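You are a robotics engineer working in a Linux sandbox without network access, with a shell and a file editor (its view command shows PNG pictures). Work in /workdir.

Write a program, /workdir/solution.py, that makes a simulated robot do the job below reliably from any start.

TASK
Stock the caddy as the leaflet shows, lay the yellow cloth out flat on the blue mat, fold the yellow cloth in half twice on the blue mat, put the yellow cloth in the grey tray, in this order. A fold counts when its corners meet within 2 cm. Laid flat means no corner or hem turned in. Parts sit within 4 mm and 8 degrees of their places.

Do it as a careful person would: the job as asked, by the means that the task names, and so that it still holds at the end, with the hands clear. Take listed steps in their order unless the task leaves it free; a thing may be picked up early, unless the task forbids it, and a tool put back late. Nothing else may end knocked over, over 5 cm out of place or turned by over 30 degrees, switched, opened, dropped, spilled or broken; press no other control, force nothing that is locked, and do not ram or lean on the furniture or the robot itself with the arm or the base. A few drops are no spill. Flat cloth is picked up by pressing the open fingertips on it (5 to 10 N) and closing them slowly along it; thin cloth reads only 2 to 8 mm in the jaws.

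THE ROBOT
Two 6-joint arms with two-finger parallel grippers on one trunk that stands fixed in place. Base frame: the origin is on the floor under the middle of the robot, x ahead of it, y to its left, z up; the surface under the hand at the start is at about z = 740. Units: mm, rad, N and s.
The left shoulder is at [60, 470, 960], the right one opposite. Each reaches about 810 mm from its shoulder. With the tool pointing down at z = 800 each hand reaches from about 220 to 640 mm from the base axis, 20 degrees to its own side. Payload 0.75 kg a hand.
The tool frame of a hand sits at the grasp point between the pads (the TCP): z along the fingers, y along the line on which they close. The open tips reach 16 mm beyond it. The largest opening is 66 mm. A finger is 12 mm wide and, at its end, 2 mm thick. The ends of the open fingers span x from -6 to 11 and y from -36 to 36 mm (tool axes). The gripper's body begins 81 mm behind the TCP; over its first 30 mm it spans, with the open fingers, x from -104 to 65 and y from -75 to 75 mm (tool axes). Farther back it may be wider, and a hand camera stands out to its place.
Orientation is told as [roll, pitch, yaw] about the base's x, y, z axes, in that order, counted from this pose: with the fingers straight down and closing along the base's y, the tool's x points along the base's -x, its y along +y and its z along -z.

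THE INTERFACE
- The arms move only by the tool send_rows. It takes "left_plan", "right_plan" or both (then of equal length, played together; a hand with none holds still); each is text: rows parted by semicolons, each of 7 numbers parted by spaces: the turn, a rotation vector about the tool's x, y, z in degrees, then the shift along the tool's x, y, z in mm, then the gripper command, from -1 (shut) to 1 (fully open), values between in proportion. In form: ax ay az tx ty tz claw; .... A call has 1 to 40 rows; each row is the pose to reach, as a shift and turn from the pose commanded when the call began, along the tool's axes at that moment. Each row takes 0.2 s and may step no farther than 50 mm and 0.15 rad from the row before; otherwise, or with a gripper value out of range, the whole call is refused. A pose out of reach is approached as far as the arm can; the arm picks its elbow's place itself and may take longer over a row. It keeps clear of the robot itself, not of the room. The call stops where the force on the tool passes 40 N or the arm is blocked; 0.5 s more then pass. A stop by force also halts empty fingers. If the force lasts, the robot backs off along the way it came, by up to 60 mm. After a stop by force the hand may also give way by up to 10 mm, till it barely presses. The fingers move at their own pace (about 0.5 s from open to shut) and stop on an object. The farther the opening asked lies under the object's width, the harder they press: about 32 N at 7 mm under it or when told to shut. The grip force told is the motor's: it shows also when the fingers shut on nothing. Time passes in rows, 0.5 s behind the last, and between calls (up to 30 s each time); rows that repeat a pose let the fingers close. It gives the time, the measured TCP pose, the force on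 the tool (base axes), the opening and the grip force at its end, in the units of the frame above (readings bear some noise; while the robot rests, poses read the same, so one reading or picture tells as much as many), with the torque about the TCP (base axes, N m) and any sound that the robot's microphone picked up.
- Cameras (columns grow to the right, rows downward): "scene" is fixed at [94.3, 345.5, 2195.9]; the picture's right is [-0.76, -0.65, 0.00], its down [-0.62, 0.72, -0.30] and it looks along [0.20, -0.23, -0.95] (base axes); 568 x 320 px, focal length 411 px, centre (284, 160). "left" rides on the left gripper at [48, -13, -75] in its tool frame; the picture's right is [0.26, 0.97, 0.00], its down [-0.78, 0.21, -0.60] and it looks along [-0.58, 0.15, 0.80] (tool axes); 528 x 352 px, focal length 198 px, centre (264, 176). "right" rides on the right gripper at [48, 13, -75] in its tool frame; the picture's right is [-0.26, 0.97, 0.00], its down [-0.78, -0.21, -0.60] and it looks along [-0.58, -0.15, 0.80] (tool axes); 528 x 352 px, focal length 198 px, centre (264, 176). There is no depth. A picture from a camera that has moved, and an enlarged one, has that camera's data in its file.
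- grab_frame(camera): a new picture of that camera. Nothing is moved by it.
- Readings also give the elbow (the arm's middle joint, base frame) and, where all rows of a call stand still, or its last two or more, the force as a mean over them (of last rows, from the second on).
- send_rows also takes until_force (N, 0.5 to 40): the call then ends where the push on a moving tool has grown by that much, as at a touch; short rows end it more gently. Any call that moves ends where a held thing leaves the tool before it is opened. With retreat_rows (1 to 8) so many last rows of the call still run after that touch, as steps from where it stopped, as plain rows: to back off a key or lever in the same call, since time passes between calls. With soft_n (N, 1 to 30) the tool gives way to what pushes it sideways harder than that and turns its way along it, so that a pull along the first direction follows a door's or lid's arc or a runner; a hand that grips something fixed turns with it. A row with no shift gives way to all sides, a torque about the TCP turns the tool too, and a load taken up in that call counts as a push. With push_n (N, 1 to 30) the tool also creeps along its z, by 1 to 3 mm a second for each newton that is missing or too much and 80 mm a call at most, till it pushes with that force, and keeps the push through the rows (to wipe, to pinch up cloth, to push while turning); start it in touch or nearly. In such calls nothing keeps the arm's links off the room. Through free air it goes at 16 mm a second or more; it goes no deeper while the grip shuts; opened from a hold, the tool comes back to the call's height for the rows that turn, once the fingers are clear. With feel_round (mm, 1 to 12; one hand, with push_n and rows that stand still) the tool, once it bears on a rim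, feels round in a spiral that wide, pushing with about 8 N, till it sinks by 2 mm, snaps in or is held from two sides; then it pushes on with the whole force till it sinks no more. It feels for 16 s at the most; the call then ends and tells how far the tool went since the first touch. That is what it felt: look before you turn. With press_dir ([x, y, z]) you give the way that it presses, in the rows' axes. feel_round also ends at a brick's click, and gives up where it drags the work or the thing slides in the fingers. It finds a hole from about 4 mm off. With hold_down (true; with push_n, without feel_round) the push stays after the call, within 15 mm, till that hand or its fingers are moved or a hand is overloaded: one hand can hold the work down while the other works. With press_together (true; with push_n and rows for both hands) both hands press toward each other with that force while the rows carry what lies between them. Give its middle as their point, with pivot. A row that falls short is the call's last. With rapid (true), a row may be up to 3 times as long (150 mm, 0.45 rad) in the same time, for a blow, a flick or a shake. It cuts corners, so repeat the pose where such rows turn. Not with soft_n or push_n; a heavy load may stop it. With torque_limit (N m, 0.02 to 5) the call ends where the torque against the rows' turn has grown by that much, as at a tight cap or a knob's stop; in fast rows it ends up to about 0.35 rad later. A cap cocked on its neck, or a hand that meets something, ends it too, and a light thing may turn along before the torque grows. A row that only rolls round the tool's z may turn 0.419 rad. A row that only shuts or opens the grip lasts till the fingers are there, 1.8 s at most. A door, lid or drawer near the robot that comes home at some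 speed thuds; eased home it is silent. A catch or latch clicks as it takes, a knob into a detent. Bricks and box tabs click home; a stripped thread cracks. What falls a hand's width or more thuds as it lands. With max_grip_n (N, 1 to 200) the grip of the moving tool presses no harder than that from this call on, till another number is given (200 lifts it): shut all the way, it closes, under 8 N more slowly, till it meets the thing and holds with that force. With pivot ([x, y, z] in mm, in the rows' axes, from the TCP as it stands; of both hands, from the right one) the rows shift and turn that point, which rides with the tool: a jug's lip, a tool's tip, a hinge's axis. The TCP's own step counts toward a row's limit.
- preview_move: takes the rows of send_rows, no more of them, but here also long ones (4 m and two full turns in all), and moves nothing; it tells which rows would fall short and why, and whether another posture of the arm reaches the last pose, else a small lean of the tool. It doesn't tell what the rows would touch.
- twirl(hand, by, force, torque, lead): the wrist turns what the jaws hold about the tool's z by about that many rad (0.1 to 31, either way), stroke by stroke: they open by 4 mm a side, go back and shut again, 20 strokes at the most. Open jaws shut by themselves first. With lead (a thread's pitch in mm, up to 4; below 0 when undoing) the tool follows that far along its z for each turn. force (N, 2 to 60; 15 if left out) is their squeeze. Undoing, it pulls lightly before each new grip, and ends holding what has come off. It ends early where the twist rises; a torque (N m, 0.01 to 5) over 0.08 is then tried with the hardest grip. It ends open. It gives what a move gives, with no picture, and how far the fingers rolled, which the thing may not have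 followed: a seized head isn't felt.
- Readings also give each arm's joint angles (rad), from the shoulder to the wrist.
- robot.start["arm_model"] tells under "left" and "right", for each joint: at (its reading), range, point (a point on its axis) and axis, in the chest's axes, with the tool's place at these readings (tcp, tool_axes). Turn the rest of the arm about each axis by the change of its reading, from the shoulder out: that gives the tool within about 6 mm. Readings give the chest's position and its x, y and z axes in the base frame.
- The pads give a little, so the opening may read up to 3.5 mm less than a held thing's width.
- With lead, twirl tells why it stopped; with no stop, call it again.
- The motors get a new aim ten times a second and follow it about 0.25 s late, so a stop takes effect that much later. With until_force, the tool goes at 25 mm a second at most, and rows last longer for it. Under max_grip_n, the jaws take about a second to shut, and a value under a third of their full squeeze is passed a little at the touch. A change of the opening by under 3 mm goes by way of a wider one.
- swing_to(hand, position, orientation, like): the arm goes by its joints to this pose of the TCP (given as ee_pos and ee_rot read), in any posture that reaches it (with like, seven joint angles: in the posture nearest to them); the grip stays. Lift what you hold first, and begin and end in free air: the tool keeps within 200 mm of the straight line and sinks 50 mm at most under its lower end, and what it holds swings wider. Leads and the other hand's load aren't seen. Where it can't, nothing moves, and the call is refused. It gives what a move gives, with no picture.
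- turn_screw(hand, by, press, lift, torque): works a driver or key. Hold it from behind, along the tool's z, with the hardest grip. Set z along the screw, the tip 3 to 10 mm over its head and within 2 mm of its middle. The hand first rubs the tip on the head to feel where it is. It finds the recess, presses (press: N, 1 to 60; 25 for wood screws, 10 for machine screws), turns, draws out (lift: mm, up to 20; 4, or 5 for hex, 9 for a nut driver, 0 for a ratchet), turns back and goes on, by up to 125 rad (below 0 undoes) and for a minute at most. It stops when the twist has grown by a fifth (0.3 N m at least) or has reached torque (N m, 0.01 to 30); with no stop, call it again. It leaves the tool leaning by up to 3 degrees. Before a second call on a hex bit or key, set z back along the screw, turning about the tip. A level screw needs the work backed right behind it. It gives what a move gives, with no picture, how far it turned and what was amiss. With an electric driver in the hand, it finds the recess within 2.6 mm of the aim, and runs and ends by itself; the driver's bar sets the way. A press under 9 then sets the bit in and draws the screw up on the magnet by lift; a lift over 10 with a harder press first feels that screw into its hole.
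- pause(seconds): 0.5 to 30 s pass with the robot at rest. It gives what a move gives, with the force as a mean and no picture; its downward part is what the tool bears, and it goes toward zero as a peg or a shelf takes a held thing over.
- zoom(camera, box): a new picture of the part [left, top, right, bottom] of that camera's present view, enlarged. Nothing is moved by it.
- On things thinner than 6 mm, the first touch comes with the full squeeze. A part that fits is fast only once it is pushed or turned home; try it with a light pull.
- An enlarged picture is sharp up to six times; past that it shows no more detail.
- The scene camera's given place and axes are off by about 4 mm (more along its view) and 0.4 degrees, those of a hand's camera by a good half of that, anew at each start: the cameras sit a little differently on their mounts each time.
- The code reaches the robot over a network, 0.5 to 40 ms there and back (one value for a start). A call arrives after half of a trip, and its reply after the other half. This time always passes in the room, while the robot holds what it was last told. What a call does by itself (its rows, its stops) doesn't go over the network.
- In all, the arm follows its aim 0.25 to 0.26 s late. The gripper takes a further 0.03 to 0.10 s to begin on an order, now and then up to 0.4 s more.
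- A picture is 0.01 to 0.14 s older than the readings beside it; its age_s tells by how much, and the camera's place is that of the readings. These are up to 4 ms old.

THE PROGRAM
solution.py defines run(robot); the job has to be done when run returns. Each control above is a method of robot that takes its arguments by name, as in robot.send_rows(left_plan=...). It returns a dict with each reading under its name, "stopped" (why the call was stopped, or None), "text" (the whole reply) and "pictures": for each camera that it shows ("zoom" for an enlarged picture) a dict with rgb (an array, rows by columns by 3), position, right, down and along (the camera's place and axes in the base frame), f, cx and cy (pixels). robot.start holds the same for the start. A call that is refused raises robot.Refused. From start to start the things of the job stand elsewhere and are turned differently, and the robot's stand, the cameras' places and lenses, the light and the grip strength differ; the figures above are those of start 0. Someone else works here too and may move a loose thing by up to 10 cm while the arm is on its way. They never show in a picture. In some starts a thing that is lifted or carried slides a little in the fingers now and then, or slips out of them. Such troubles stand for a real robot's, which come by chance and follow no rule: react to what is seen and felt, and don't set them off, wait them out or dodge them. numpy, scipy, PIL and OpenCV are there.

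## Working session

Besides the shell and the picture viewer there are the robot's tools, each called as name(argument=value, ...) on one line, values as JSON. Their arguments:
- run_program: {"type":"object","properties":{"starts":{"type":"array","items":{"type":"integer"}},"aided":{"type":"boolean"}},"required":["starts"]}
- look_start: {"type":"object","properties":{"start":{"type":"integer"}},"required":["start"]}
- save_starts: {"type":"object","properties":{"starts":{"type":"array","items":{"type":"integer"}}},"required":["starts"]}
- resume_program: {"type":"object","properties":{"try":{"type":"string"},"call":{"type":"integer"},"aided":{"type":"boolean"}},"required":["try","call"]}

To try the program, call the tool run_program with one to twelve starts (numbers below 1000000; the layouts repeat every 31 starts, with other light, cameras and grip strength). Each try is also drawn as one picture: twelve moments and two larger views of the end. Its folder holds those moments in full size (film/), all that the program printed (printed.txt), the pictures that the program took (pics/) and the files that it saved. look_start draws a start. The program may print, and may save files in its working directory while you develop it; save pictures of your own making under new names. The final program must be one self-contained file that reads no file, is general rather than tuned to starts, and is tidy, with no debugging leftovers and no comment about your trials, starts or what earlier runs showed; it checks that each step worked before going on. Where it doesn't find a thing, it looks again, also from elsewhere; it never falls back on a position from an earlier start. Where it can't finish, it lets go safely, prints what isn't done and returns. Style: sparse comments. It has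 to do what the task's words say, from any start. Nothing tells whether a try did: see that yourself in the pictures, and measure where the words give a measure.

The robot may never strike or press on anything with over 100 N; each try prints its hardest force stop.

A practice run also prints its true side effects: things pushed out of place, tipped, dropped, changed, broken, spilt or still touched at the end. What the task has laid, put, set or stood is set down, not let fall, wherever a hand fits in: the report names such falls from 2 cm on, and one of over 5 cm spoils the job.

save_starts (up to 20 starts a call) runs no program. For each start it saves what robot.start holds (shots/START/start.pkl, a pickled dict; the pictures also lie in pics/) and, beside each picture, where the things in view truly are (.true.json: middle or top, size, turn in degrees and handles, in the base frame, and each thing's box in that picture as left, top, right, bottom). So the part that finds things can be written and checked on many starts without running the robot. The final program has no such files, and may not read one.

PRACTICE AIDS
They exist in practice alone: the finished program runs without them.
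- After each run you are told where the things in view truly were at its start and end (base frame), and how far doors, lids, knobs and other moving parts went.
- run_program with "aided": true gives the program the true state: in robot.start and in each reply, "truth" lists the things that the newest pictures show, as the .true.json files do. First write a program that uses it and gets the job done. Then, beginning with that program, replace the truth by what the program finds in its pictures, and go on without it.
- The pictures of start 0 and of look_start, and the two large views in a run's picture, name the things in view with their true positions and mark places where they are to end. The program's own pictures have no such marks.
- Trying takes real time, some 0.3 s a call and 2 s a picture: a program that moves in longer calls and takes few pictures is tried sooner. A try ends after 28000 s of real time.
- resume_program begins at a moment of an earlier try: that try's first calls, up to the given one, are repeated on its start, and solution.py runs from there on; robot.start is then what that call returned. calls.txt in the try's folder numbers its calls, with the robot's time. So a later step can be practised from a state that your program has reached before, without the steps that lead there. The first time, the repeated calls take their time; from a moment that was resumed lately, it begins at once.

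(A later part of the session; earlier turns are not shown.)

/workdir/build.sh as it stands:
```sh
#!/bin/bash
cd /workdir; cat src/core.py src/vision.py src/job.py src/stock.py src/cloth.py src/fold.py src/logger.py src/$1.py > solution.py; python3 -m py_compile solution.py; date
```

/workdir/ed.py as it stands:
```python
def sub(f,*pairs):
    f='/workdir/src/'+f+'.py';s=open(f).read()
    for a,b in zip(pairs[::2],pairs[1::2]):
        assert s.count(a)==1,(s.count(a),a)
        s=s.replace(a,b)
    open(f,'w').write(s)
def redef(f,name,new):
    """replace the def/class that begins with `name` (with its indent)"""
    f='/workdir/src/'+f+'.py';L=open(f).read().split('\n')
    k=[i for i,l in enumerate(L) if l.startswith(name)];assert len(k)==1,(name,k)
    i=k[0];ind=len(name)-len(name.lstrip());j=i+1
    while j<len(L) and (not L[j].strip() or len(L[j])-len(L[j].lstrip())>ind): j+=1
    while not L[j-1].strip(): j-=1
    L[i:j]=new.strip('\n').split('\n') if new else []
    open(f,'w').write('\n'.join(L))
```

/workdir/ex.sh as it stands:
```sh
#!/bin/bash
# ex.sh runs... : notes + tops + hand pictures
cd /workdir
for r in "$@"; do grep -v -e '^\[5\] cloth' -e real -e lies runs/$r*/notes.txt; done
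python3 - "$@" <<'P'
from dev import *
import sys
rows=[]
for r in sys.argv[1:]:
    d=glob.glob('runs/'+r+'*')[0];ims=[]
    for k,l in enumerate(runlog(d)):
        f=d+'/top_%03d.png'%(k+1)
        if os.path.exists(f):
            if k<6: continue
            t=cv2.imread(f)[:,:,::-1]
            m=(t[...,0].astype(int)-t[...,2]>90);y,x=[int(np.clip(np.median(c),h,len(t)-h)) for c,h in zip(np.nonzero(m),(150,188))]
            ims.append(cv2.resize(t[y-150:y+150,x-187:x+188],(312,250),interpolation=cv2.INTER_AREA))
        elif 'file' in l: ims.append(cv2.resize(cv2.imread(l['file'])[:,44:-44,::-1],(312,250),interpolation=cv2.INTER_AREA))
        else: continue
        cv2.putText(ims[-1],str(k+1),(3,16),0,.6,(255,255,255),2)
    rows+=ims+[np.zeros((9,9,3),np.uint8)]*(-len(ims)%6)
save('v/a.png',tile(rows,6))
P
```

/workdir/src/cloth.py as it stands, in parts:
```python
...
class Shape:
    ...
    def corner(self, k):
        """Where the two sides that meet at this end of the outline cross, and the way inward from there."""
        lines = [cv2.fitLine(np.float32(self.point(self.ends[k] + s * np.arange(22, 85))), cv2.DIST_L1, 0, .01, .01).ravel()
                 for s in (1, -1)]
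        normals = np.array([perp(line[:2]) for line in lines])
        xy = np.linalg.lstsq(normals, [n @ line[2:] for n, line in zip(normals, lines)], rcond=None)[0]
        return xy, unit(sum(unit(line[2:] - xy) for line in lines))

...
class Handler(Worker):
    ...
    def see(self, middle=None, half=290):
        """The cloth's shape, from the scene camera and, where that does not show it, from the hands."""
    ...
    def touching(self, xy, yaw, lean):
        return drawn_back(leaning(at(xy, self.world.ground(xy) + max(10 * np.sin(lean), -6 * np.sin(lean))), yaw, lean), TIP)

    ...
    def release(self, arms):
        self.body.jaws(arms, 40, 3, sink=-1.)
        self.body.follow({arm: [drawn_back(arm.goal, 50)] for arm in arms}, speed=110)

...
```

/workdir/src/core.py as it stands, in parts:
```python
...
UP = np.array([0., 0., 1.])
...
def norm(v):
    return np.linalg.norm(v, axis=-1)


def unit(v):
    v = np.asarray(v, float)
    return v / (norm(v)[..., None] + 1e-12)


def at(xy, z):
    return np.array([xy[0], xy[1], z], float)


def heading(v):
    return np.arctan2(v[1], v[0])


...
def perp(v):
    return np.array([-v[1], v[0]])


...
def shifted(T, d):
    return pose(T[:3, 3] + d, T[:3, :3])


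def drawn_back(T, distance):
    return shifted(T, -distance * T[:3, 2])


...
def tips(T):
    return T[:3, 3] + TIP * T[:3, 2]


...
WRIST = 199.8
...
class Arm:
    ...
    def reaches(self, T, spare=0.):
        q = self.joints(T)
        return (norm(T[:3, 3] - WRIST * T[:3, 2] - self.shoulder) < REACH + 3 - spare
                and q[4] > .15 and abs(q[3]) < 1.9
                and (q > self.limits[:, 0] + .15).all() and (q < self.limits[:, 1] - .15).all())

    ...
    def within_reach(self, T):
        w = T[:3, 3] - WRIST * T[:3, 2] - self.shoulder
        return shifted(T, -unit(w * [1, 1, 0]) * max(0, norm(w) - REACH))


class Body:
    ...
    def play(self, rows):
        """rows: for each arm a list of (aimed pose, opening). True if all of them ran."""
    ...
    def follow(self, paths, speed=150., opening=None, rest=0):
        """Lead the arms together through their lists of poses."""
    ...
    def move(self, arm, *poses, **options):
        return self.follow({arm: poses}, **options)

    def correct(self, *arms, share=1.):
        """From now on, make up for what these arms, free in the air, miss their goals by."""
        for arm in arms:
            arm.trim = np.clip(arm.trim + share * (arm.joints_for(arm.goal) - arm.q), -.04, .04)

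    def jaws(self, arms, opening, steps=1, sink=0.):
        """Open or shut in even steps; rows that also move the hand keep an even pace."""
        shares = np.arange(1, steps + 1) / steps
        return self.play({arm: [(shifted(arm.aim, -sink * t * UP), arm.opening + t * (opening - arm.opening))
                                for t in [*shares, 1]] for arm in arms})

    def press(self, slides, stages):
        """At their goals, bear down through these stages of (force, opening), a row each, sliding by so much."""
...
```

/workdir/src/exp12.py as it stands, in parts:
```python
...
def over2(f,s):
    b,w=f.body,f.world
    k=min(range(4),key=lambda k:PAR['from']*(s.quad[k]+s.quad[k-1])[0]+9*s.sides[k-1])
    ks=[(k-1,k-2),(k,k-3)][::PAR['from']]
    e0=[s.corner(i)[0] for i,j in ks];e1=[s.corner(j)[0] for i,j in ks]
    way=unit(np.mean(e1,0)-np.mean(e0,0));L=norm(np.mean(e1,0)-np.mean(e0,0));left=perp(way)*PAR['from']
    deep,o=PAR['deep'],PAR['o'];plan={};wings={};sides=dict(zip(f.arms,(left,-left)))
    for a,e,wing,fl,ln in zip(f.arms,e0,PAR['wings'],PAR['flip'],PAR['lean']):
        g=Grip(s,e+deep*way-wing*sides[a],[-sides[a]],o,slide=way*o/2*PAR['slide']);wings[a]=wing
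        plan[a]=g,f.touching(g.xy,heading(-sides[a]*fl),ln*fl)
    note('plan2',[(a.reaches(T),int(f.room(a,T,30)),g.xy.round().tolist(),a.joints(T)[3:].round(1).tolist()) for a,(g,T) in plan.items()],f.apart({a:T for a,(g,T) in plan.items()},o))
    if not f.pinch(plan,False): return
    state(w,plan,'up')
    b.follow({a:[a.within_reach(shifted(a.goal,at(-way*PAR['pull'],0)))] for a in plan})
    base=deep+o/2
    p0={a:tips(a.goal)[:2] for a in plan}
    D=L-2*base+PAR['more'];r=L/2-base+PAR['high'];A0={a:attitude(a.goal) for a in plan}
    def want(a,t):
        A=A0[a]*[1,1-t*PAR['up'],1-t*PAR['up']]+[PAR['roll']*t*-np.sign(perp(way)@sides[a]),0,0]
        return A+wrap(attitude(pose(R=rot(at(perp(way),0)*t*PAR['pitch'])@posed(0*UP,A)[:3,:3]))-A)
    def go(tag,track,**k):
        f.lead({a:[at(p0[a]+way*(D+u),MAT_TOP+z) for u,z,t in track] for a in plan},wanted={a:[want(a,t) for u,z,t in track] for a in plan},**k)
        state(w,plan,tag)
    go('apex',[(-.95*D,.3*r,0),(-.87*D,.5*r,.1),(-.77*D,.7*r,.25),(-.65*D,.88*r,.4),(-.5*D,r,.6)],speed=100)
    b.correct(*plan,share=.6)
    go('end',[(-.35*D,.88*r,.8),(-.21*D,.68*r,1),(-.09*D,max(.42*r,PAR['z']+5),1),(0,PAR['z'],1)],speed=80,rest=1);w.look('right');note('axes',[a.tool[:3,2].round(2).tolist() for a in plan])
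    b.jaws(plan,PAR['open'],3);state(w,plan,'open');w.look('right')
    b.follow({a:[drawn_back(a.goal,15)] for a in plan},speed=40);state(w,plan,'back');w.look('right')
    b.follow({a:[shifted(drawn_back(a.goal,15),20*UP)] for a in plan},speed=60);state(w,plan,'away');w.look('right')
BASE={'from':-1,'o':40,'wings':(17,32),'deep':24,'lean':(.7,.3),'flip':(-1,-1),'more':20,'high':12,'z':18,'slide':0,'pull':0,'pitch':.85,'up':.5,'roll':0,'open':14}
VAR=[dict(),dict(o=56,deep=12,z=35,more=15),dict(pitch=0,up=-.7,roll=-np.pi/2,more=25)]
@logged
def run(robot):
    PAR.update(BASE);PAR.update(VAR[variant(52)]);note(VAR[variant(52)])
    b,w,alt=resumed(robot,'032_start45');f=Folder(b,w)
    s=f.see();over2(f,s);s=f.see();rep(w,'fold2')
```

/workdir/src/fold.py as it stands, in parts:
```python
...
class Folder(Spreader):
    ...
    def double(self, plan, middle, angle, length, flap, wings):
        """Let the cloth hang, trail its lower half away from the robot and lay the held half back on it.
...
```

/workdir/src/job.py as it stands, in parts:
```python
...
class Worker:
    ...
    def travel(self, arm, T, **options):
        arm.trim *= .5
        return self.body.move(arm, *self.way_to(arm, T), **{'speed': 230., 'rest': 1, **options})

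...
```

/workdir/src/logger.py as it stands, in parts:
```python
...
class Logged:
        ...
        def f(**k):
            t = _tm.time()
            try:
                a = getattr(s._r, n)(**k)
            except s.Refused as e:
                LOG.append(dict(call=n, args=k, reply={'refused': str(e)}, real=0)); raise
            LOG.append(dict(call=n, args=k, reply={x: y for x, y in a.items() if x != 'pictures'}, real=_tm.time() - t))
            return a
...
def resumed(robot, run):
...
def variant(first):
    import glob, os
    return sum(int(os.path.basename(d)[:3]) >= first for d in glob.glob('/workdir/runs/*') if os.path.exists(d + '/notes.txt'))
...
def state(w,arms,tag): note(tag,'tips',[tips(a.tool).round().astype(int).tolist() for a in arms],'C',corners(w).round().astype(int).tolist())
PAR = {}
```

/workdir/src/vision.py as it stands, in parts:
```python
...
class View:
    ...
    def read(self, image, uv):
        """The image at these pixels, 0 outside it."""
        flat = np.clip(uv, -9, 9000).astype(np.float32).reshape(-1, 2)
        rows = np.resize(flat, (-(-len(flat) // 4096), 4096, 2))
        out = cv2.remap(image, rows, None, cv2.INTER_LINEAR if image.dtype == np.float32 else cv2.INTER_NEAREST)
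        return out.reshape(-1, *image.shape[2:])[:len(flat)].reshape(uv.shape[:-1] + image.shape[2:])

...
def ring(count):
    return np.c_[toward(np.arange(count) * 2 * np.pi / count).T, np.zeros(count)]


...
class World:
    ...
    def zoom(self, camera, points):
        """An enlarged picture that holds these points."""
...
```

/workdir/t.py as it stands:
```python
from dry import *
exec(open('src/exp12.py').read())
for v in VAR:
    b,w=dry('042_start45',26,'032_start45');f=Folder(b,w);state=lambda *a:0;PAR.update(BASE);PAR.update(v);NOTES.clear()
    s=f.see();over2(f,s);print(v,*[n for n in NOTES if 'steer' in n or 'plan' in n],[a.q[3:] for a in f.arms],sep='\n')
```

```bash
cd /workdir && python3 - <<'P'
from ed import *
sub('exp12',"'lean':(.7,.3)","'lean':(.6,.3)",
"(a.reaches(T),int","(int(norm(drawn_back(T,WRIST)[:3,3]-a.shoulder)),int",
"    b.follow({a:[a.within_reach(shifted(a.goal,at(-way*PAR['pull'],0)))] for a in plan})\n    base=deep+o/2\n",
"    base=deep+o/2\n    if PAR.get('S'): return f.double(plan,np.array([390.,-10]),heading(way),L-base,PAR['flap'],wings)\n",
"VAR=[dict(),dict(o=56,deep=12,z=35,more=15),dict(pitch=0,up=-.7,roll=-np.pi/2,more=25)]",
"NEAR={'from':1,'wings':(17,25),'lean':(.4,.3),'o':42,'deep':27}\nVAR=[dict(NEAR,S=1,flap=20,open=30),dict(pitch=0,up=-.4,roll=-np.pi/2,more=25,deep=30,o=44),dict(pitch=0,up=-.5,roll=-np.pi,more=22,deep=30,o=44)]")
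P
./build.sh exp12 && python3 t.py
```

```text
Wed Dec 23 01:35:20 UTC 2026
{'from': 1, 'wings': (17, 25), 'lean': (0.4, 0.3), 'o': 42, 'deep': 27, 'S': 1, 'flap': 20, 'open': 30}
[0] plan2 [(433, 45, [297.0, 29.0], [-0.5, 0.5, -2.0]), (409, 35, [293.0, -67.0], [0.3, 0.5, 2.4])] 33.01
[0] steer room [45, 36] apart 31.97 short [0, 0] end [[0, -1, 0], [0, 0, 0]]
[0] steer room [60, 60] apart 32.11 short [0, 0] end [[0, 0, 0], [0, 0, 0]]
[0] steer room [60, 60] apart 32.11 short [0, 0] end [[0, 0, 0], [0, 0, 0]]
[0] steer room [60, 60] apart 32.11 short [0, 0] end [[0, 0, 0], [0, 0, 0]]
[0] steer room [60, 60] apart 32.11 short [0, 0] end [[0, 0, 0], [0, 0, 0]]
[array([-0.47,  0.66, -1.84]), array([0.27, 0.62, 2.39])]
{'pitch': 0, 'up': -0.4, 'roll': -1.5707963267948966, 'more': 25, 'deep': 30, 'o': 44}
[0] plan2 [(582, 60, [523.0, 12.0], [-0.6, 1.0, -1.8]), (554, 60, [515.0, -82.0], [0.3, 1.0, 2.1])] 54.07
[0] steer room [60, 60] apart 4.38 short [0, 0] end [[-29, -62, -21], [-18, 33, -51]]
[0] steer room [29, 32] apart 3.03 short [0, 0] end [[1, 0, -14], [3, -5, 7]]
[0] steer room [43, 44] apart 3.94 short [0, 0] end [[5, 0, 0], [0, -22, 0]]
[0] steer room [60, 24] apart 9.02 short [0, 0] end [[0, 24, 0], [-10, 0, -13]]
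[0] steer room [58, 46] apart 5.63 short [0, 0] end [[0, -5, 0], [9, 13, 9]]
[array([0.91, 0.81, 0.4 ]), array([-0.99,  0.91,  0.59])]
{'pitch': 0, 'up': -0.5, 'roll': -3.141592653589793, 'more': 22, 'deep': 30, 'o': 44}
[0] plan2 [(582, 60, [523.0, 12.0], [-0.6, 1.0, -1.8]), (554, 60, [515.0, -82.0], [0.3, 1.0, 2.1])] 54.07
[0] steer room [60, 60] apart 4.38 short [0, 0] end [[-29, -62, -21], [-18, 33, -51]]
[0] steer room [29, 32] apart 3.03 short [0, 0] end [[1, 0, -14], [3, -5, 7]]
[0] steer room [43, 44] apart 3.94 short [0, 0] end [[5, 0, 0], [0, -22, 0]]
[0] steer room [60, 24] apart 9.02 short [0, 0] end [[0, 24, 0], [-10, 0, -13]]
[0] steer room [58, 46] apart 5.63 short [0, 0] end [[0, -5, 0], [9, 13, 9]]
[array([0.91, 0.81, 0.4 ]), array([-0.99,  0.91,  0.59])]
```

```bash
cd /workdir && sed -i 's/PAR.update(BASE)/PAR.clear();PAR.update(BASE)/' t.py && python3 t.py | tail -10
```

```text
{'pitch': 0, 'up': -0.4, 'roll': -1.5707963267948966, 'more': 25, 'deep': 30, 'o': 44}
[0] plan2 [(582, 60, [523.0, 12.0], [-0.6, 1.0, -1.8]), (554, 60, [515.0, -82.0], [0.3, 1.0, 2.1])] 54.07
[0] steer room [60, 60] apart 50.12 short [0, 0] end [[0, 0, 0], [0, 0, 0]]
[0] steer room [60, 60] apart inf short [0, 0] end [[3, 1, 0], [-4, -1, 0]]
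[array([-1.43,  0.6 ,  0.6 ]), array([0.45, 0.51, 0.7 ])]
{'pitch': 0, 'up': -0.5, 'roll': -3.141592653589793, 'more': 22, 'deep': 30, 'o': 44}
[0] plan2 [(582, 60, [523.0, 12.0], [-0.6, 1.0, -1.8]), (554, 60, [515.0, -82.0], [0.3, 1.0, 2.1])] 54.07
[0] steer room [60, 60] apart 48.97 short [0, 0] end [[0, 0, 0], [0, 0, 0]]
[0] steer room [60, 56] apart inf short [0, 0] end [[7, 1, 0], [-6, -1, 0]]
[array([-1.52,  0.65,  2.2 ]), array([ 0.5 ,  0.49, -0.91])]
```

resume_program(try="042_start45", call=302, aided=true)

```text
start 45: the program ran to its end; ended at 497 s after 25 calls; force stops 0; side effects: none; picture: runs/052_start45/film.png
truly, at the start (base frame, mm): cleaning caddy middle [335.0, 417.0, 757.0], turned 80.0 degrees; alcohol dispenser middle [383.0, 232.0, 789.0], turned -150.0 degrees; flux remover can middle [557.0, 330.0, 802.0], turned -53.0 degrees; lacquer bottle middle [452.0, 410.0, 786.0], turned -99.0 degrees; swab tube middle [566.0, 34.0, 794.0], turned 178.0 degrees; flux bottle middle [463.0, 266.0, 790.0], turned -80.0 degrees; solder tube middle [603.0, 207.0, 780.0], turned -58.0 degrees; yellow cloth middle [613.0, -384.0, 758.0], its own corners [[575.0, -414.0, 741.0], [633.0, -459.0, 743.0], [700.0, -308.0, 741.0], [555.0, -353.0, 746.0]], 27% lying open; blue mat top [425.0, -40.0, 742.0], turned -90.0 degrees; clean tray top [358.0, -375.0, 744.0], turned -90.0 degrees; grey tray middle [358.0, -375.0, 750.0], turned -90.0 degrees
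truly, at the end (base frame, mm): cleaning caddy middle [335.0, 417.0, 757.0], turned 80.0 degrees; alcohol dispenser middle [299.0, 361.0, 794.0], turned -137.0 degrees; flux remover can middle [310.0, 429.0, 807.0], turned -107.0 degrees; lacquer bottle middle [318.0, 486.0, 791.0], turned 169.0 degrees; swab tube middle [360.0, 351.0, 797.0], turned 64.0 degrees; flux bottle middle [371.0, 417.0, 795.0], turned -62.0 degrees; solder tube middle [382.0, 476.0, 785.0], turned -45.0 degrees; yellow cloth middle [389.0, -26.0, 748.0], its own corners [[314.0, -62.0, 747.0], [371.0, -83.0, 742.0], [329.0, -106.0, 749.0], [337.0, -75.0, 746.0]], 26% lying open; blue mat top [425.0, -40.0, 742.0], turned -90.0 degrees; clean tray top [358.0, -375.0, 744.0], turned -90.0 degrees; grey tray middle [358.0, -375.0, 750.0], turned -90.0 degrees
```

resume_program(try="042_start45", call=302, aided=true)

```text
start 45: the program ran to its end; ended at 491 s after 22 calls; force stops 0; side effects: none; picture: runs/053_start45/film.png
truly, at the start (base frame, mm): cleaning caddy middle [335.0, 417.0, 757.0], turned 80.0 degrees; alcohol dispenser middle [383.0, 232.0, 789.0], turned -150.0 degrees; flux remover can middle [557.0, 330.0, 802.0], turned -53.0 degrees; lacquer bottle middle [452.0, 410.0, 786.0], turned -99.0 degrees; swab tube middle [566.0, 34.0, 794.0], turned 178.0 degrees; flux bottle middle [463.0, 266.0, 790.0], turned -80.0 degrees; solder tube middle [603.0, 207.0, 780.0], turned -58.0 degrees; yellow cloth middle [613.0, -384.0, 758.0], its own corners [[575.0, -414.0, 741.0], [633.0, -459.0, 743.0], [700.0, -308.0, 741.0], [555.0, -353.0, 746.0]], 27% lying open; blue mat top [425.0, -40.0, 742.0], turned -90.0 degrees; clean tray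 top [358.0, -375.0, 744.0], turned -90.0 degrees; grey tray middle [358.0, -375.0, 750.0], turned -90.0 degrees
truly, at the end (base frame, mm): cleaning caddy middle [335.0, 417.0, 757.0], turned 80.0 degrees; alcohol dispenser middle [299.0, 361.0, 794.0], turned -137.0 degrees; flux remover can middle [310.0, 429.0, 807.0], turned -107.0 degrees; lacquer bottle middle [318.0, 486.0, 791.0], turned 169.0 degrees; swab tube middle [360.0, 351.0, 797.0], turned 64.0 degrees; flux bottle middle [371.0, 417.0, 795.0], turned -62.0 degrees; solder tube middle [382.0, 476.0, 785.0], turned -45.0 degrees; yellow cloth middle [353.0, -30.0, 748.0], its own corners [[282.0, -93.0, 744.0], [318.0, -87.0, 764.0], [429.0, -27.0, 750.0], [273.0, -78.0, 744.0]], 25% lying open; blue mat top [425.0, -40.0, 742.0], turned -90.0 degrees; clean tray top [358.0, -375.0, 744.0], turned -90.0 degrees; grey tray middle [358.0, -375.0, 750.0], turned -90.0 degrees
```

resume_program(try="042_start45", call=302, aided=true)

```text
start 45: the program ran to its end; ended at 491 s after 22 calls; force stops 0; side effects: none; picture: runs/054_start45/film.png
truly, at the start (base frame, mm): cleaning caddy middle [335.0, 417.0, 757.0], turned 80.0 degrees; alcohol dispenser middle [383.0, 232.0, 789.0], turned -150.0 degrees; flux remover can middle [557.0, 330.0, 802.0], turned -53.0 degrees; lacquer bottle middle [452.0, 410.0, 786.0], turned -99.0 degrees; swab tube middle [566.0, 34.0, 794.0], turned 178.0 degrees; flux bottle middle [463.0, 266.0, 790.0], turned -80.0 degrees; solder tube middle [603.0, 207.0, 780.0], turned -58.0 degrees; yellow cloth middle [613.0, -384.0, 758.0], its own corners [[575.0, -414.0, 741.0], [633.0, -459.0, 743.0], [700.0, -308.0, 741.0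], [555.0, -353.0, 746.0]], 27% lying open; blue mat top [425.0, -40.0, 742.0], turned -90.0 degrees; clean tray top [358.0, -375.0, 744.0], turned -90.0 degrees; grey tray middle [358.0, -375.0, 750.0], turned -90.0 degrees
truly, at the end (base frame, mm): cleaning caddy middle [335.0, 417.0, 757.0], turned 80.0 degrees; alcohol dispenser middle [299.0, 361.0, 794.0], turned -137.0 degrees; flux remover can middle [310.0, 429.0, 807.0], turned -107.0 degrees; lacquer bottle middle [318.0, 486.0, 791.0], turned 169.0 degrees; swab tube middle [360.0, 351.0, 797.0], turned 64.0 degrees; flux bottle middle [371.0, 417.0, 795.0], turned -62.0 degrees; solder tube middle [382.0, 476.0, 785.0], turned -45.0 degrees; yellow cloth middle [356.0, -28.0, 749.0], its own corners [[284.0, -86.0, 743.0], [328.0, -81.0, 762.0], [429.0, 6.0, 754.0], [277.0, -78.0, 745.0]], 25% lying open; blue mat top [425.0, -40.0, 742.0], turned -90.0 degrees; clean tray top [358.0, -375.0, 744.0], turned -90.0 degrees; grey tray middle [358.0, -375.0, 750.0], turned -90.0 degrees
```

```bash
cd /workdir && ./ex.sh 052 053 054 | grep -v -e steer -e site -e plan2
```

```text
[0] {'from': 1, 'wings': (17, 25), 'lean': (0.4, 0.3), 'o': 42, 'deep': 27, 'S': 1, 'flap': 20, 'open': 30}
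[9] press left [0.09 1.9  2.58] 19.40 42
[9] press right [-0.14 -1.49  0.46] 14.70 42
[11] nipped [4.3, 3.5] [[0.0, -0.0, 3.0], [-3.0, 0.0, 0.0]]
[12] up tips [[298, 26, 771], [295, -60, 773]] C [[277, -77, 771], [519, -105, 745], [525, -122, 743], [288, -87, 768]]
[13] hang tips [[322, 45, 1010], [314, -50, 1012]] C [[296, -65, 1010], [360, -89, 783], [332, -98, 768], [307, -75, 1004]]
[14] apex tips [[467, 33, 878], [459, -60, 880]] C [[441, -76, 879], [366, -84, 743], [325, -105, 748], [452, -86, 872]]
[15] mid tips [[407, 31, 821], [399, -57, 825]] C [[381, -73, 825], [366, -84, 743], [325, -104, 748], [392, -82, 818]]
[17] seen [None, None] guess [[325.  58.] [314. -74.]]
[18] z38 tips [[365, 35, 781], [359, -51, 784]] C [[340, -67, 784], [366, -84, 743], [325, -105, 748], [351, -77, 777]]
[18] aim [365.65  37.78] [357.58 -52.71]
[20] seen [None, None] guess [[325.  58.] [314. -74.]]
[21] z8 tips [[345, 39, 752], [338, -47, 754]] C [[319, -64, 755], [367, -84, 742], [325, -104, 750], [330, -73, 748]]
[21] aim [343.74  39.73] [335.66 -50.76]
[22] open tips [[344, 40, 750], [335, -51, 750]] C [[308, -63, 749], [367, -83, 742], [325, -105, 752], [333, -74, 745]]
[25] cloth [[ 310  -61  747] [ 367  -82  742] [ 325 -105  749] [ 333  -74  746]] 0.26 778.00 area 142.98 [26 60 48 32]
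[25] ===== fold2 [26. 32. 35. 47. 48. 61.]
[0] {'pitch': 0, 'up': -0.4, 'roll': -1.5707963267948966, 'more': 25, 'deep': 30, 'o': 44}
[9] press left [0.97 0.39 2.22] 16.40 44
[9] press right [-0.24 -0.38 -0.07] 17.00 44
[10] nipped [2.0, 4.3] [[1.0, -1.0, 2.0], [-0.0, -1.0, -0.0]]
[11] up tips [[522, 8, 766], [517, -80, 764]] C [[287, -97, 745], [514, -94, 753], [554, -105, 743], [275, -85, 746]]
[12] apex tips [[419, 19, 838], [413, -71, 842]] C [[284, -97, 748], [424, -79, 832], [498, -16, 743], [274, -85, 745]]
[13] end tips [[322, 26, 762], [314, -61, 759]] C [[279, -97, 744], [328, -59, 753], [426, -25, 753], [270, -83, 744]]
[14] axes [[-0.06, -0.74, -0.67], [0.03, 0.38, -0.92]]
[15] open tips [[322, 28, 760], [313, -62, 758]] C [[278, -94, 744], [328, -64, 749], [425, -28, 750], [269, -80, 744]]
[17] back tips [[325, 38, 772], [312, -67, 773]] C [[278, -93, 745], [333, -70, 752], [425, -27, 750], [269, -78, 744]]
[19] away tips [[324, 48, 804], [313, -73, 808]] C [[278, -93, 744], [314, -87, 764], [425, -27, 750], [269, -78, 744]]
[22] cloth [[278 -92 744] [314 -86 764] [425 -26 750] [269 -77 744]] 0.25 771.00 area 138.82 [ 17  41 126 164]
[22] ===== fold2 [ 17.  42.  50. 127. 161. 164.]
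[0] {'pitch': 0, 'up': -0.5, 'roll': -3.141592653589793, 'more': 22, 'deep': 30, 'o': 44}
[9] press left [1.78 0.27 2.21] 15.10 44
[9] press right [ 1.31 -0.35 -0.08] 12.90 44
[10] nipped [2.0, 5.1] [[2.0, -1.0, 2.0], [2.0, 1.0, 0.0]]
[11] up tips [[523, 8, 766], [515, -80, 764]] C [[288, -98, 745], [507, -88, 751], [551, -105, 743], [275, -84, 746]]
[12] apex tips [[410, 6, 845], [406, -58, 844]] C [[286, -98, 747], [416, -54, 833], [488, -21, 743], [274, -84, 746]]
[13] end tips [[315, 18, 765], [316, -52, 768]] C [[286, -98, 746], [323, -43, 760], [425, 7, 751], [274, -84, 745]]
[14] axes [[-0.08, -0.77, -0.64], [0.05, 0.43, -0.9]]
[15] open tips [[333, 37, 756], [312, -46, 769]] C [[280, -85, 744], [321, -33, 762], [425, 5, 754], [272, -78, 745]]
[17] back tips [[334, 48, 767], [323, -74, 774]] C [[281, -85, 745], [325, -52, 783], [425, 6, 754], [273, -78, 746]]
[19] away tips [[334, 58, 799], [322, -79, 807]] C [[280, -86, 743], [324, -81, 762], [425, 6, 754], [273, -78, 745]]
[22] cloth [[280 -85 743] [324 -80 762] [425   6 754] [273 -77 745]] 0.25 777.00 area 139.14 [ 10  48 133 173]
[22] ===== fold2 [ 11.  48.  54. 134. 172. 174.]
```

View /workdir/v/a.png

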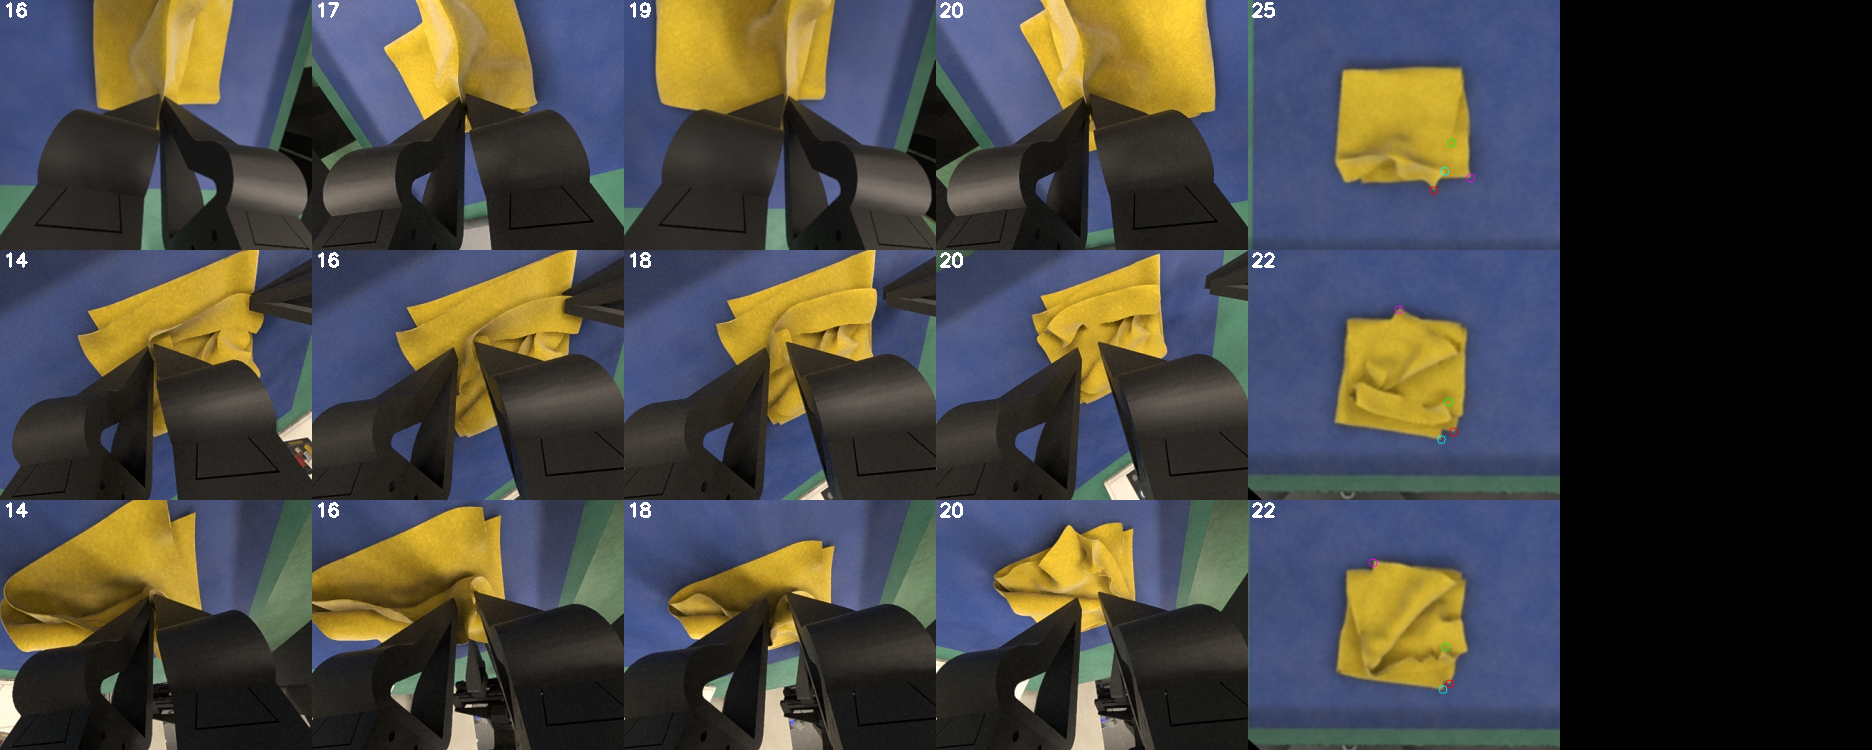

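```bash
cd /workdir; cat > src/exp14.py <<'P'
@logged
def run(robot):
    b,w,alt=resumed(robot,'032_start45');f=Folder(b,w);a=b.right
    s=f.see()
    e=sorted([s.corner(k)[0] for k in range(4)],key=lambda p:p[1])[:2];e.sort(key=lambda p:p[0]);way=unit(e[1]-e[0]);inw=perp(way)
    for xy,o,gaps in ((e[0]+30*way+20*inw,44,(22,10,5,0)),(e[1]-32*way+30*inw,44,(22,10,6,4))):
        T=f.touching(xy,heading(-inw),-.1);T2=f.touching(xy,heading(inw),.1)
        T=T if (T[:2,0]@inw)<0 else T2
        f.travel(a,shifted(T,40*UP),opening=o);b.correct(a);b.move(a,shifted(T,2*UP),speed=60)
        b.press({a:0*UP},[(6,o),(12,o)]);state(w,[a],'pressed');g0=o
        for g in gaps:
            b.press({a:0*UP},np.linspace((12,g0),(12,g),2+int((g0-g)/5)));g0=g;state(w,[a],'gap %.1f'%a.gap);w.zoom('right',tips(a.tool)+6*UP+ring(8)*32)
        for z in (10,25):
            b.move(a,shifted(a.goal,z*UP),speed=30);state(w,[a],'up %.1f'%a.gap);w.zoom('right',tips(a.tool)+ring(8)*38)
        b.move(a,shifted(T,6*UP));f.release([a])
P
./build.sh exp14
```

```text
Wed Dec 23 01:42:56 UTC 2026
```

resume_program(try="042_start45", call=302, aided=true)

```text
start 45: the program ran to its end; ended at 498 s after 41 calls; force stops 0; side effects: none; picture: runs/055_start45/film.png
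truly, at the start (base frame, mm): cleaning caddy middle [335.0, 417.0, 757.0], turned 80.0 degrees; alcohol dispenser middle [383.0, 232.0, 789.0], turned -150.0 degrees; flux remover can middle [557.0, 330.0, 802.0], turned -53.0 degrees; lacquer bottle middle [452.0, 410.0, 786.0], turned -99.0 degrees; swab tube middle [566.0, 34.0, 794.0], turned 178.0 degrees; flux bottle middle [463.0, 266.0, 790.0], turned -80.0 degrees; solder tube middle [603.0, 207.0, 780.0], turned -58.0 degrees; yellow cloth middle [613.0, -384.0, 758.0], its own corners [[575.0, -414.0, 741.0], [633.0, -459.0, 743.0], [700.0, -308.0, 741.0], [555.0, -353.0, 746.0]], 27% lying open; blue mat top [425.0, -40.0, 742.0], turned -90.0 degrees; clean tray top [358.0, -375.0, 744.0], turned -90.0 degrees; grey tray middle [358.0, -375.0, 750.0], turned -90.0 degrees
truly, at the end (base frame, mm): cleaning caddy middle [335.0, 417.0, 757.0], turned 80.0 degrees; alcohol dispenser middle [299.0, 361.0, 794.0], turned -137.0 degrees; flux remover can middle [310.0, 429.0, 807.0], turned -107.0 degrees; lacquer bottle middle [318.0, 486.0, 791.0], turned 169.0 degrees; swab tube middle [360.0, 351.0, 797.0], turned 64.0 degrees; flux bottle middle [371.0, 417.0, 795.0], turned -62.0 degrees; solder tube middle [382.0, 476.0, 785.0], turned -45.0 degrees; yellow cloth middle [410.0, -45.0, 744.0], its own corners [[267.0, -96.0, 748.0], [535.0, -125.0, 756.0], [544.0, -118.0, 752.0], [265.0, -99.0, 746.0]], 50% lying open; blue mat top [425.0, -40.0, 742.0], turned -90.0 degrees; leaflet middle [783.0, 21.0, 873.0], turned -94.0 degrees; grey tray middle [358.0, -375.0, 750.0], turned -90.0 degrees
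```

```bash
cd /workdir && ./ex.sh 055 | grep -v -e steer -e site -e plan2
```

```text
[8] pressed tips [[298, -75, 744]] C [[262, -87, 743], [538, -99, 745], [543, -116, 743], [262, -91, 742]]
[9] gap 21.1 tips [[297, -76, 744]] C [[273, -89, 743], [525, -108, 745], [531, -124, 743], [273, -93, 742]]
[11] gap 11.7 tips [[297, -76, 744]] C [[278, -90, 743], [520, -110, 745], [526, -127, 743], [278, -94, 742]]
[13] gap 9.8 tips [[297, -75, 744]] C [[279, -89, 743], [520, -111, 745], [526, -127, 743], [278, -94, 742]]
[15] gap 9.8 tips [[297, -75, 744]] C [[279, -90, 743], [520, -111, 745], [526, -127, 743], [278, -94, 742]]
[17] up 9.4 tips [[297, -75, 753]] C [[280, -91, 743], [520, -111, 745], [526, -127, 743], [281, -95, 743]]
[19] up 9.4 tips [[297, -74, 778]] C [[282, -90, 765], [517, -111, 745], [524, -127, 743], [258, -94, 743]]
[26] pressed tips [[509, -84, 743]] C [[258, -88, 750], [514, -122, 751], [524, -127, 743], [249, -94, 745]]
[27] gap 20.3 tips [[504, -81, 744]] C [[257, -92, 749], [510, -116, 765], [519, -114, 750], [252, -96, 745]]
[29] gap 10.1 tips [[504, -80, 744]] C [[260, -94, 748], [506, -114, 772], [519, -106, 753], [256, -98, 745]]
[31] gap 6.6 tips [[505, -81, 744]] C [[258, -95, 748], [502, -114, 774], [510, -112, 752], [257, -98, 746]]
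[33] gap 4.3 tips [[505, -81, 744]] C [[258, -95, 748], [502, -115, 774], [513, -113, 752], [257, -98, 746]]
[35] up 4.3 tips [[505, -77, 766]] C [[258, -95, 748], [498, -109, 798], [509, -109, 773], [257, -98, 746]]
[37] up 4.3 tips [[508, -75, 795]] C [[263, -96, 748], [500, -106, 826], [512, -107, 803], [261, -99, 746]]
```

View /workdir/v/a.png

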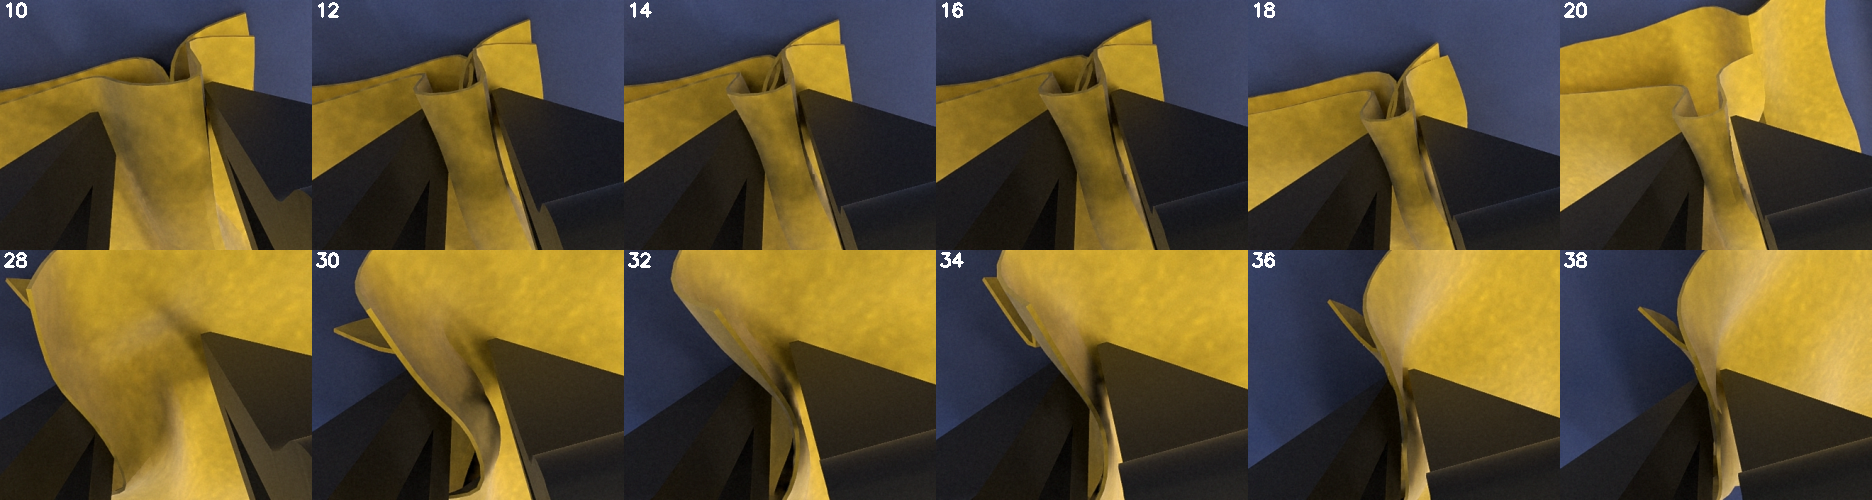

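```bash
cd /workdir; python3 - <<'P'
from ed import *
s=open('src/exp12.py').read()
i=s.index("    go('end'");j=s.index("@logged")
s=s[:i]+'''    go('end',[(-.35*D,.88*r,.8),(-.21*D,.68*r,1),(-.09*D,max(.42*r,PAR['z']+5),1),(0,PAR['z'],1)],speed=80,rest=1);pic()
    if PAR['mode']==1:
        b.jaws(plan,PAR['open'],3);state(w,plan,'open');pic()
        go('fwd',[(12,PAR['z']+6,1),(25,PAR['z']+10,1)],speed=40);pic()
        go('away',[(50,PAR['z']+12,.5),(55,60,0)],speed=60);pic()
    else:
        b.jaws(plan,20,3);state(w,plan,'open')
        go('raised',[(0,45,0),(-20,50,0)],speed=80);pic()
        go('behind',[(-45,40,0),(-45,20,0)],speed=80,opening=1);b.correct(*plan)
        go('down',[(-45,1,0)],speed=60);pic()
        rows={a:[(shifted(a.aim,at(way*40*t,0)),66*t) for t in np.arange(1,11)/10] for a in plan}
        b.play(rows);state(w,plan,'rolled');pic()
        for a in plan: a.goal=a.tool
        b.follow({a:[shifted(a.goal,50*UP)] for a in plan},speed=60);state(w,plan,'away')
BASE={'from':-1,'o':54,'wings':(17,28),'deep':11,'lean':(.65,.3),'flip':(-1,-1),'more':5,'high':12,'z':16,'slide':0,'pitch':0,'up':0,'roll':0,'open':14,'mode':1}
NEAR={'from':1,'wings':(17,22),'lean':(.4,.3)}
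VAR=[dict(NEAR),dict(pitch=.4,up=.3),dict(NEAR,o=50,deep=30,mode=2,more=0)]
'''+s[j:].replace('variant(52)','variant(56)')
s=s.replace("    state(w,plan,'up')\n","    pic=lambda:w.zoom('right',tips(b.right.tool)+ring(8)*60)\n    state(w,plan,'up');pic()\n")
open('src/exp12.py','w').write(s)
P
./build.sh exp12 && python3 t.py | grep -v "steer room \[60, 60\] apart [3-9i]"
```

```text
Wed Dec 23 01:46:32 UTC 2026
{'from': 1, 'wings': (17, 22), 'lean': (0.4, 0.3)}
[0] plan2 [(423, 29, [281.0, 30.0], [-0.6, 0.5, -2.0]), (398, 19, [277.0, -68.0], [0.3, 0.4, 2.4])] 35.97
[0] steer room [39, 30] apart 31.33 short [0, 0] end [[0, 0, 0], [0, 0, 0]]
[array([-0.49,  0.97, -1.83]), array([0.27, 1.12, 2.12])]
{'pitch': 0.4, 'up': 0.3}
[0] plan2 [(594, 60, [541.0, 10.0], [-0.7, 1.1, -1.8]), (566, 60, [534.0, -88.0], [0.3, 1.0, 2.1])] inf
[0] steer room [60, 25] apart 29.79 short [0, 0] end [[0, 4, 13], [0, 1, -5]]
[0] steer room [45, 19] apart 30.05 short [0, 0] end [[4, 4, 15], [-3, 3, 13]]
[0] steer room [27, 22] apart 32.66 short [0, 0] end [[2, 4, 4], [-2, 0, 9]]
[array([-0.81,  0.56, -1.71]), array([0.44, 0.73, 2.34])]
{'from': 1, 'wings': (17, 22), 'lean': (0.4, 0.3), 'o': 50, 'deep': 30, 'mode': 2, 'more': 0}
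[0] plan2 [(435, 48, [300.0, 29.0], [-0.5, 0.5, -2.0]), (407, 38, [296.0, -70.0], [0.3, 0.5, 2.4])] 35.97
[0] steer room [56, 46] apart 31.52 short [0, 0] end [[0, 0, 0], [0, 0, 0]]
[array([-0.3 ,  1.02, -2.01]), array([0.29, 0.87, 2.15])]
```

resume_program(try="042_start45", call=302, aided=true)

```text
start 45: the program ran to its end; ended at 488 s after 23 calls; force stops 0; side effects: none; picture: runs/056_start45/film.png
truly, at the start (base frame, mm): cleaning caddy middle [335.0, 417.0, 757.0], turned 80.0 degrees; alcohol dispenser middle [383.0, 232.0, 789.0], turned -150.0 degrees; flux remover can middle [557.0, 330.0, 802.0], turned -53.0 degrees; lacquer bottle middle [452.0, 410.0, 786.0], turned -99.0 degrees; swab tube middle [566.0, 34.0, 794.0], turned 178.0 degrees; flux bottle middle [463.0, 266.0, 790.0], turned -80.0 degrees; solder tube middle [603.0, 207.0, 780.0], turned -58.0 degrees; yellow cloth middle [613.0, -384.0, 758.0], its own corners [[575.0, -414.0, 741.0], [633.0, -459.0, 743.0], [700.0, -308.0, 741.0], [555.0, -353.0, 746.0]], 27% lying open; blue mat top [425.0, -40.0, 742.0], turned -90.0 degrees; clean tray top [358.0, -375.0, 744.0], turned -90.0 degrees; grey tray middle [358.0, -375.0, 750.0], turned -90.0 degrees
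truly, at the end (base frame, mm): cleaning caddy middle [335.0, 417.0, 757.0], turned 80.0 degrees; alcohol dispenser middle [299.0, 361.0, 794.0], turned -137.0 degrees; flux remover can middle [310.0, 429.0, 807.0], turned -107.0 degrees; lacquer bottle middle [318.0, 486.0, 791.0], turned 169.0 degrees; swab tube middle [360.0, 351.0, 797.0], turned 64.0 degrees; flux bottle middle [371.0, 417.0, 795.0], turned -62.0 degrees; solder tube middle [382.0, 476.0, 785.0], turned -45.0 degrees; yellow cloth middle [460.0, -40.0, 746.0], its own corners [[528.0, -102.0, 757.0], [520.0, -109.0, 751.0], [525.0, -116.0, 743.0], [506.0, -103.0, 757.0]], 26% lying open; blue mat top [425.0, -40.0, 742.0], turned -90.0 degrees; clean tray top [358.0, -375.0, 744.0], turned -90.0 degrees; grey tray middle [358.0, -375.0, 750.0], turned -90.0 degrees
```

resume_program(try="042_start45", call=302, aided=true)

```text
start 45: the program ran to its end; ended at 477 s after 16 calls; force stops 0; side effects: none; picture: runs/057_start45/film.png
truly, at the start (base frame, mm): cleaning caddy middle [335.0, 417.0, 757.0], turned 80.0 degrees; alcohol dispenser middle [383.0, 232.0, 789.0], turned -150.0 degrees; flux remover can middle [557.0, 330.0, 802.0], turned -53.0 degrees; lacquer bottle middle [452.0, 410.0, 786.0], turned -99.0 degrees; swab tube middle [566.0, 34.0, 794.0], turned 178.0 degrees; flux bottle middle [463.0, 266.0, 790.0], turned -80.0 degrees; solder tube middle [603.0, 207.0, 780.0], turned -58.0 degrees; yellow cloth middle [613.0, -384.0, 758.0], its own corners [[575.0, -414.0, 741.0], [633.0, -459.0, 743.0], [700.0, -308.0, 741.0], [555.0, -353.0, 746.0]], 27% lying open; blue mat top [425.0, -40.0, 742.0], turned -90.0 degrees; clean tray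 top [358.0, -375.0, 744.0], turned -90.0 degrees; grey tray middle [358.0, -375.0, 750.0], turned -90.0 degrees
truly, at the end (base frame, mm): cleaning caddy middle [335.0, 417.0, 757.0], turned 80.0 degrees; alcohol dispenser middle [299.0, 361.0, 794.0], turned -137.0 degrees; flux remover can middle [310.0, 429.0, 807.0], turned -107.0 degrees; lacquer bottle middle [318.0, 486.0, 791.0], turned 169.0 degrees; swab tube middle [360.0, 351.0, 797.0], turned 64.0 degrees; flux bottle middle [371.0, 417.0, 795.0], turned -62.0 degrees; solder tube middle [382.0, 476.0, 785.0], turned -45.0 degrees; yellow cloth middle [427.0, -42.0, 744.0], its own corners [[286.0, -100.0, 746.0], [550.0, -102.0, 768.0], [546.0, -115.0, 743.0], [285.0, -105.0, 746.0]], 49% lying open; blue mat top [425.0, -40.0, 742.0], turned -90.0 degrees; clean tray top [358.0, -375.0, 744.0], turned -90.0 degrees; grey tray middle [358.0, -375.0, 750.0], turned -90.0 degrees
```

resume_program(try="042_start45", call=302, aided=true)

```text
start 45: the program ran to its end; ended at 497 s after 26 calls; force stops 0; side effects: none; picture: runs/058_start45/film.png
truly, at the start (base frame, mm): cleaning caddy middle [335.0, 417.0, 757.0], turned 80.0 degrees; alcohol dispenser middle [383.0, 232.0, 789.0], turned -150.0 degrees; flux remover can middle [557.0, 330.0, 802.0], turned -53.0 degrees; lacquer bottle middle [452.0, 410.0, 786.0], turned -99.0 degrees; swab tube middle [566.0, 34.0, 794.0], turned 178.0 degrees; flux bottle middle [463.0, 266.0, 790.0], turned -80.0 degrees; solder tube middle [603.0, 207.0, 780.0], turned -58.0 degrees; yellow cloth middle [613.0, -384.0, 758.0], its own corners [[575.0, -414.0, 741.0], [633.0, -459.0, 743.0], [700.0, -308.0, 741.0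], [555.0, -353.0, 746.0]], 27% lying open; blue mat top [425.0, -40.0, 742.0], turned -90.0 degrees; clean tray top [358.0, -375.0, 744.0], turned -90.0 degrees; grey tray middle [358.0, -375.0, 750.0], turned -90.0 degrees
truly, at the end (base frame, mm): cleaning caddy middle [335.0, 417.0, 757.0], turned 80.0 degrees; alcohol dispenser middle [299.0, 361.0, 794.0], turned -137.0 degrees; flux remover can middle [310.0, 429.0, 807.0], turned -107.0 degrees; lacquer bottle middle [318.0, 486.0, 791.0], turned 169.0 degrees; swab tube middle [360.0, 351.0, 797.0], turned 64.0 degrees; flux bottle middle [371.0, 417.0, 795.0], turned -62.0 degrees; solder tube middle [382.0, 476.0, 785.0], turned -45.0 degrees; yellow cloth middle [469.0, -28.0, 747.0], its own corners [[486.0, -100.0, 760.0], [538.0, -84.0, 747.0], [544.0, -98.0, 743.0], [431.0, 1.0, 747.0]], 25% lying open; blue mat top [425.0, -40.0, 742.0], turned -90.0 degrees; clean tray top [358.0, -375.0, 744.0], turned -90.0 degrees; grey tray middle [358.0, -375.0, 750.0], turned -90.0 degrees
```

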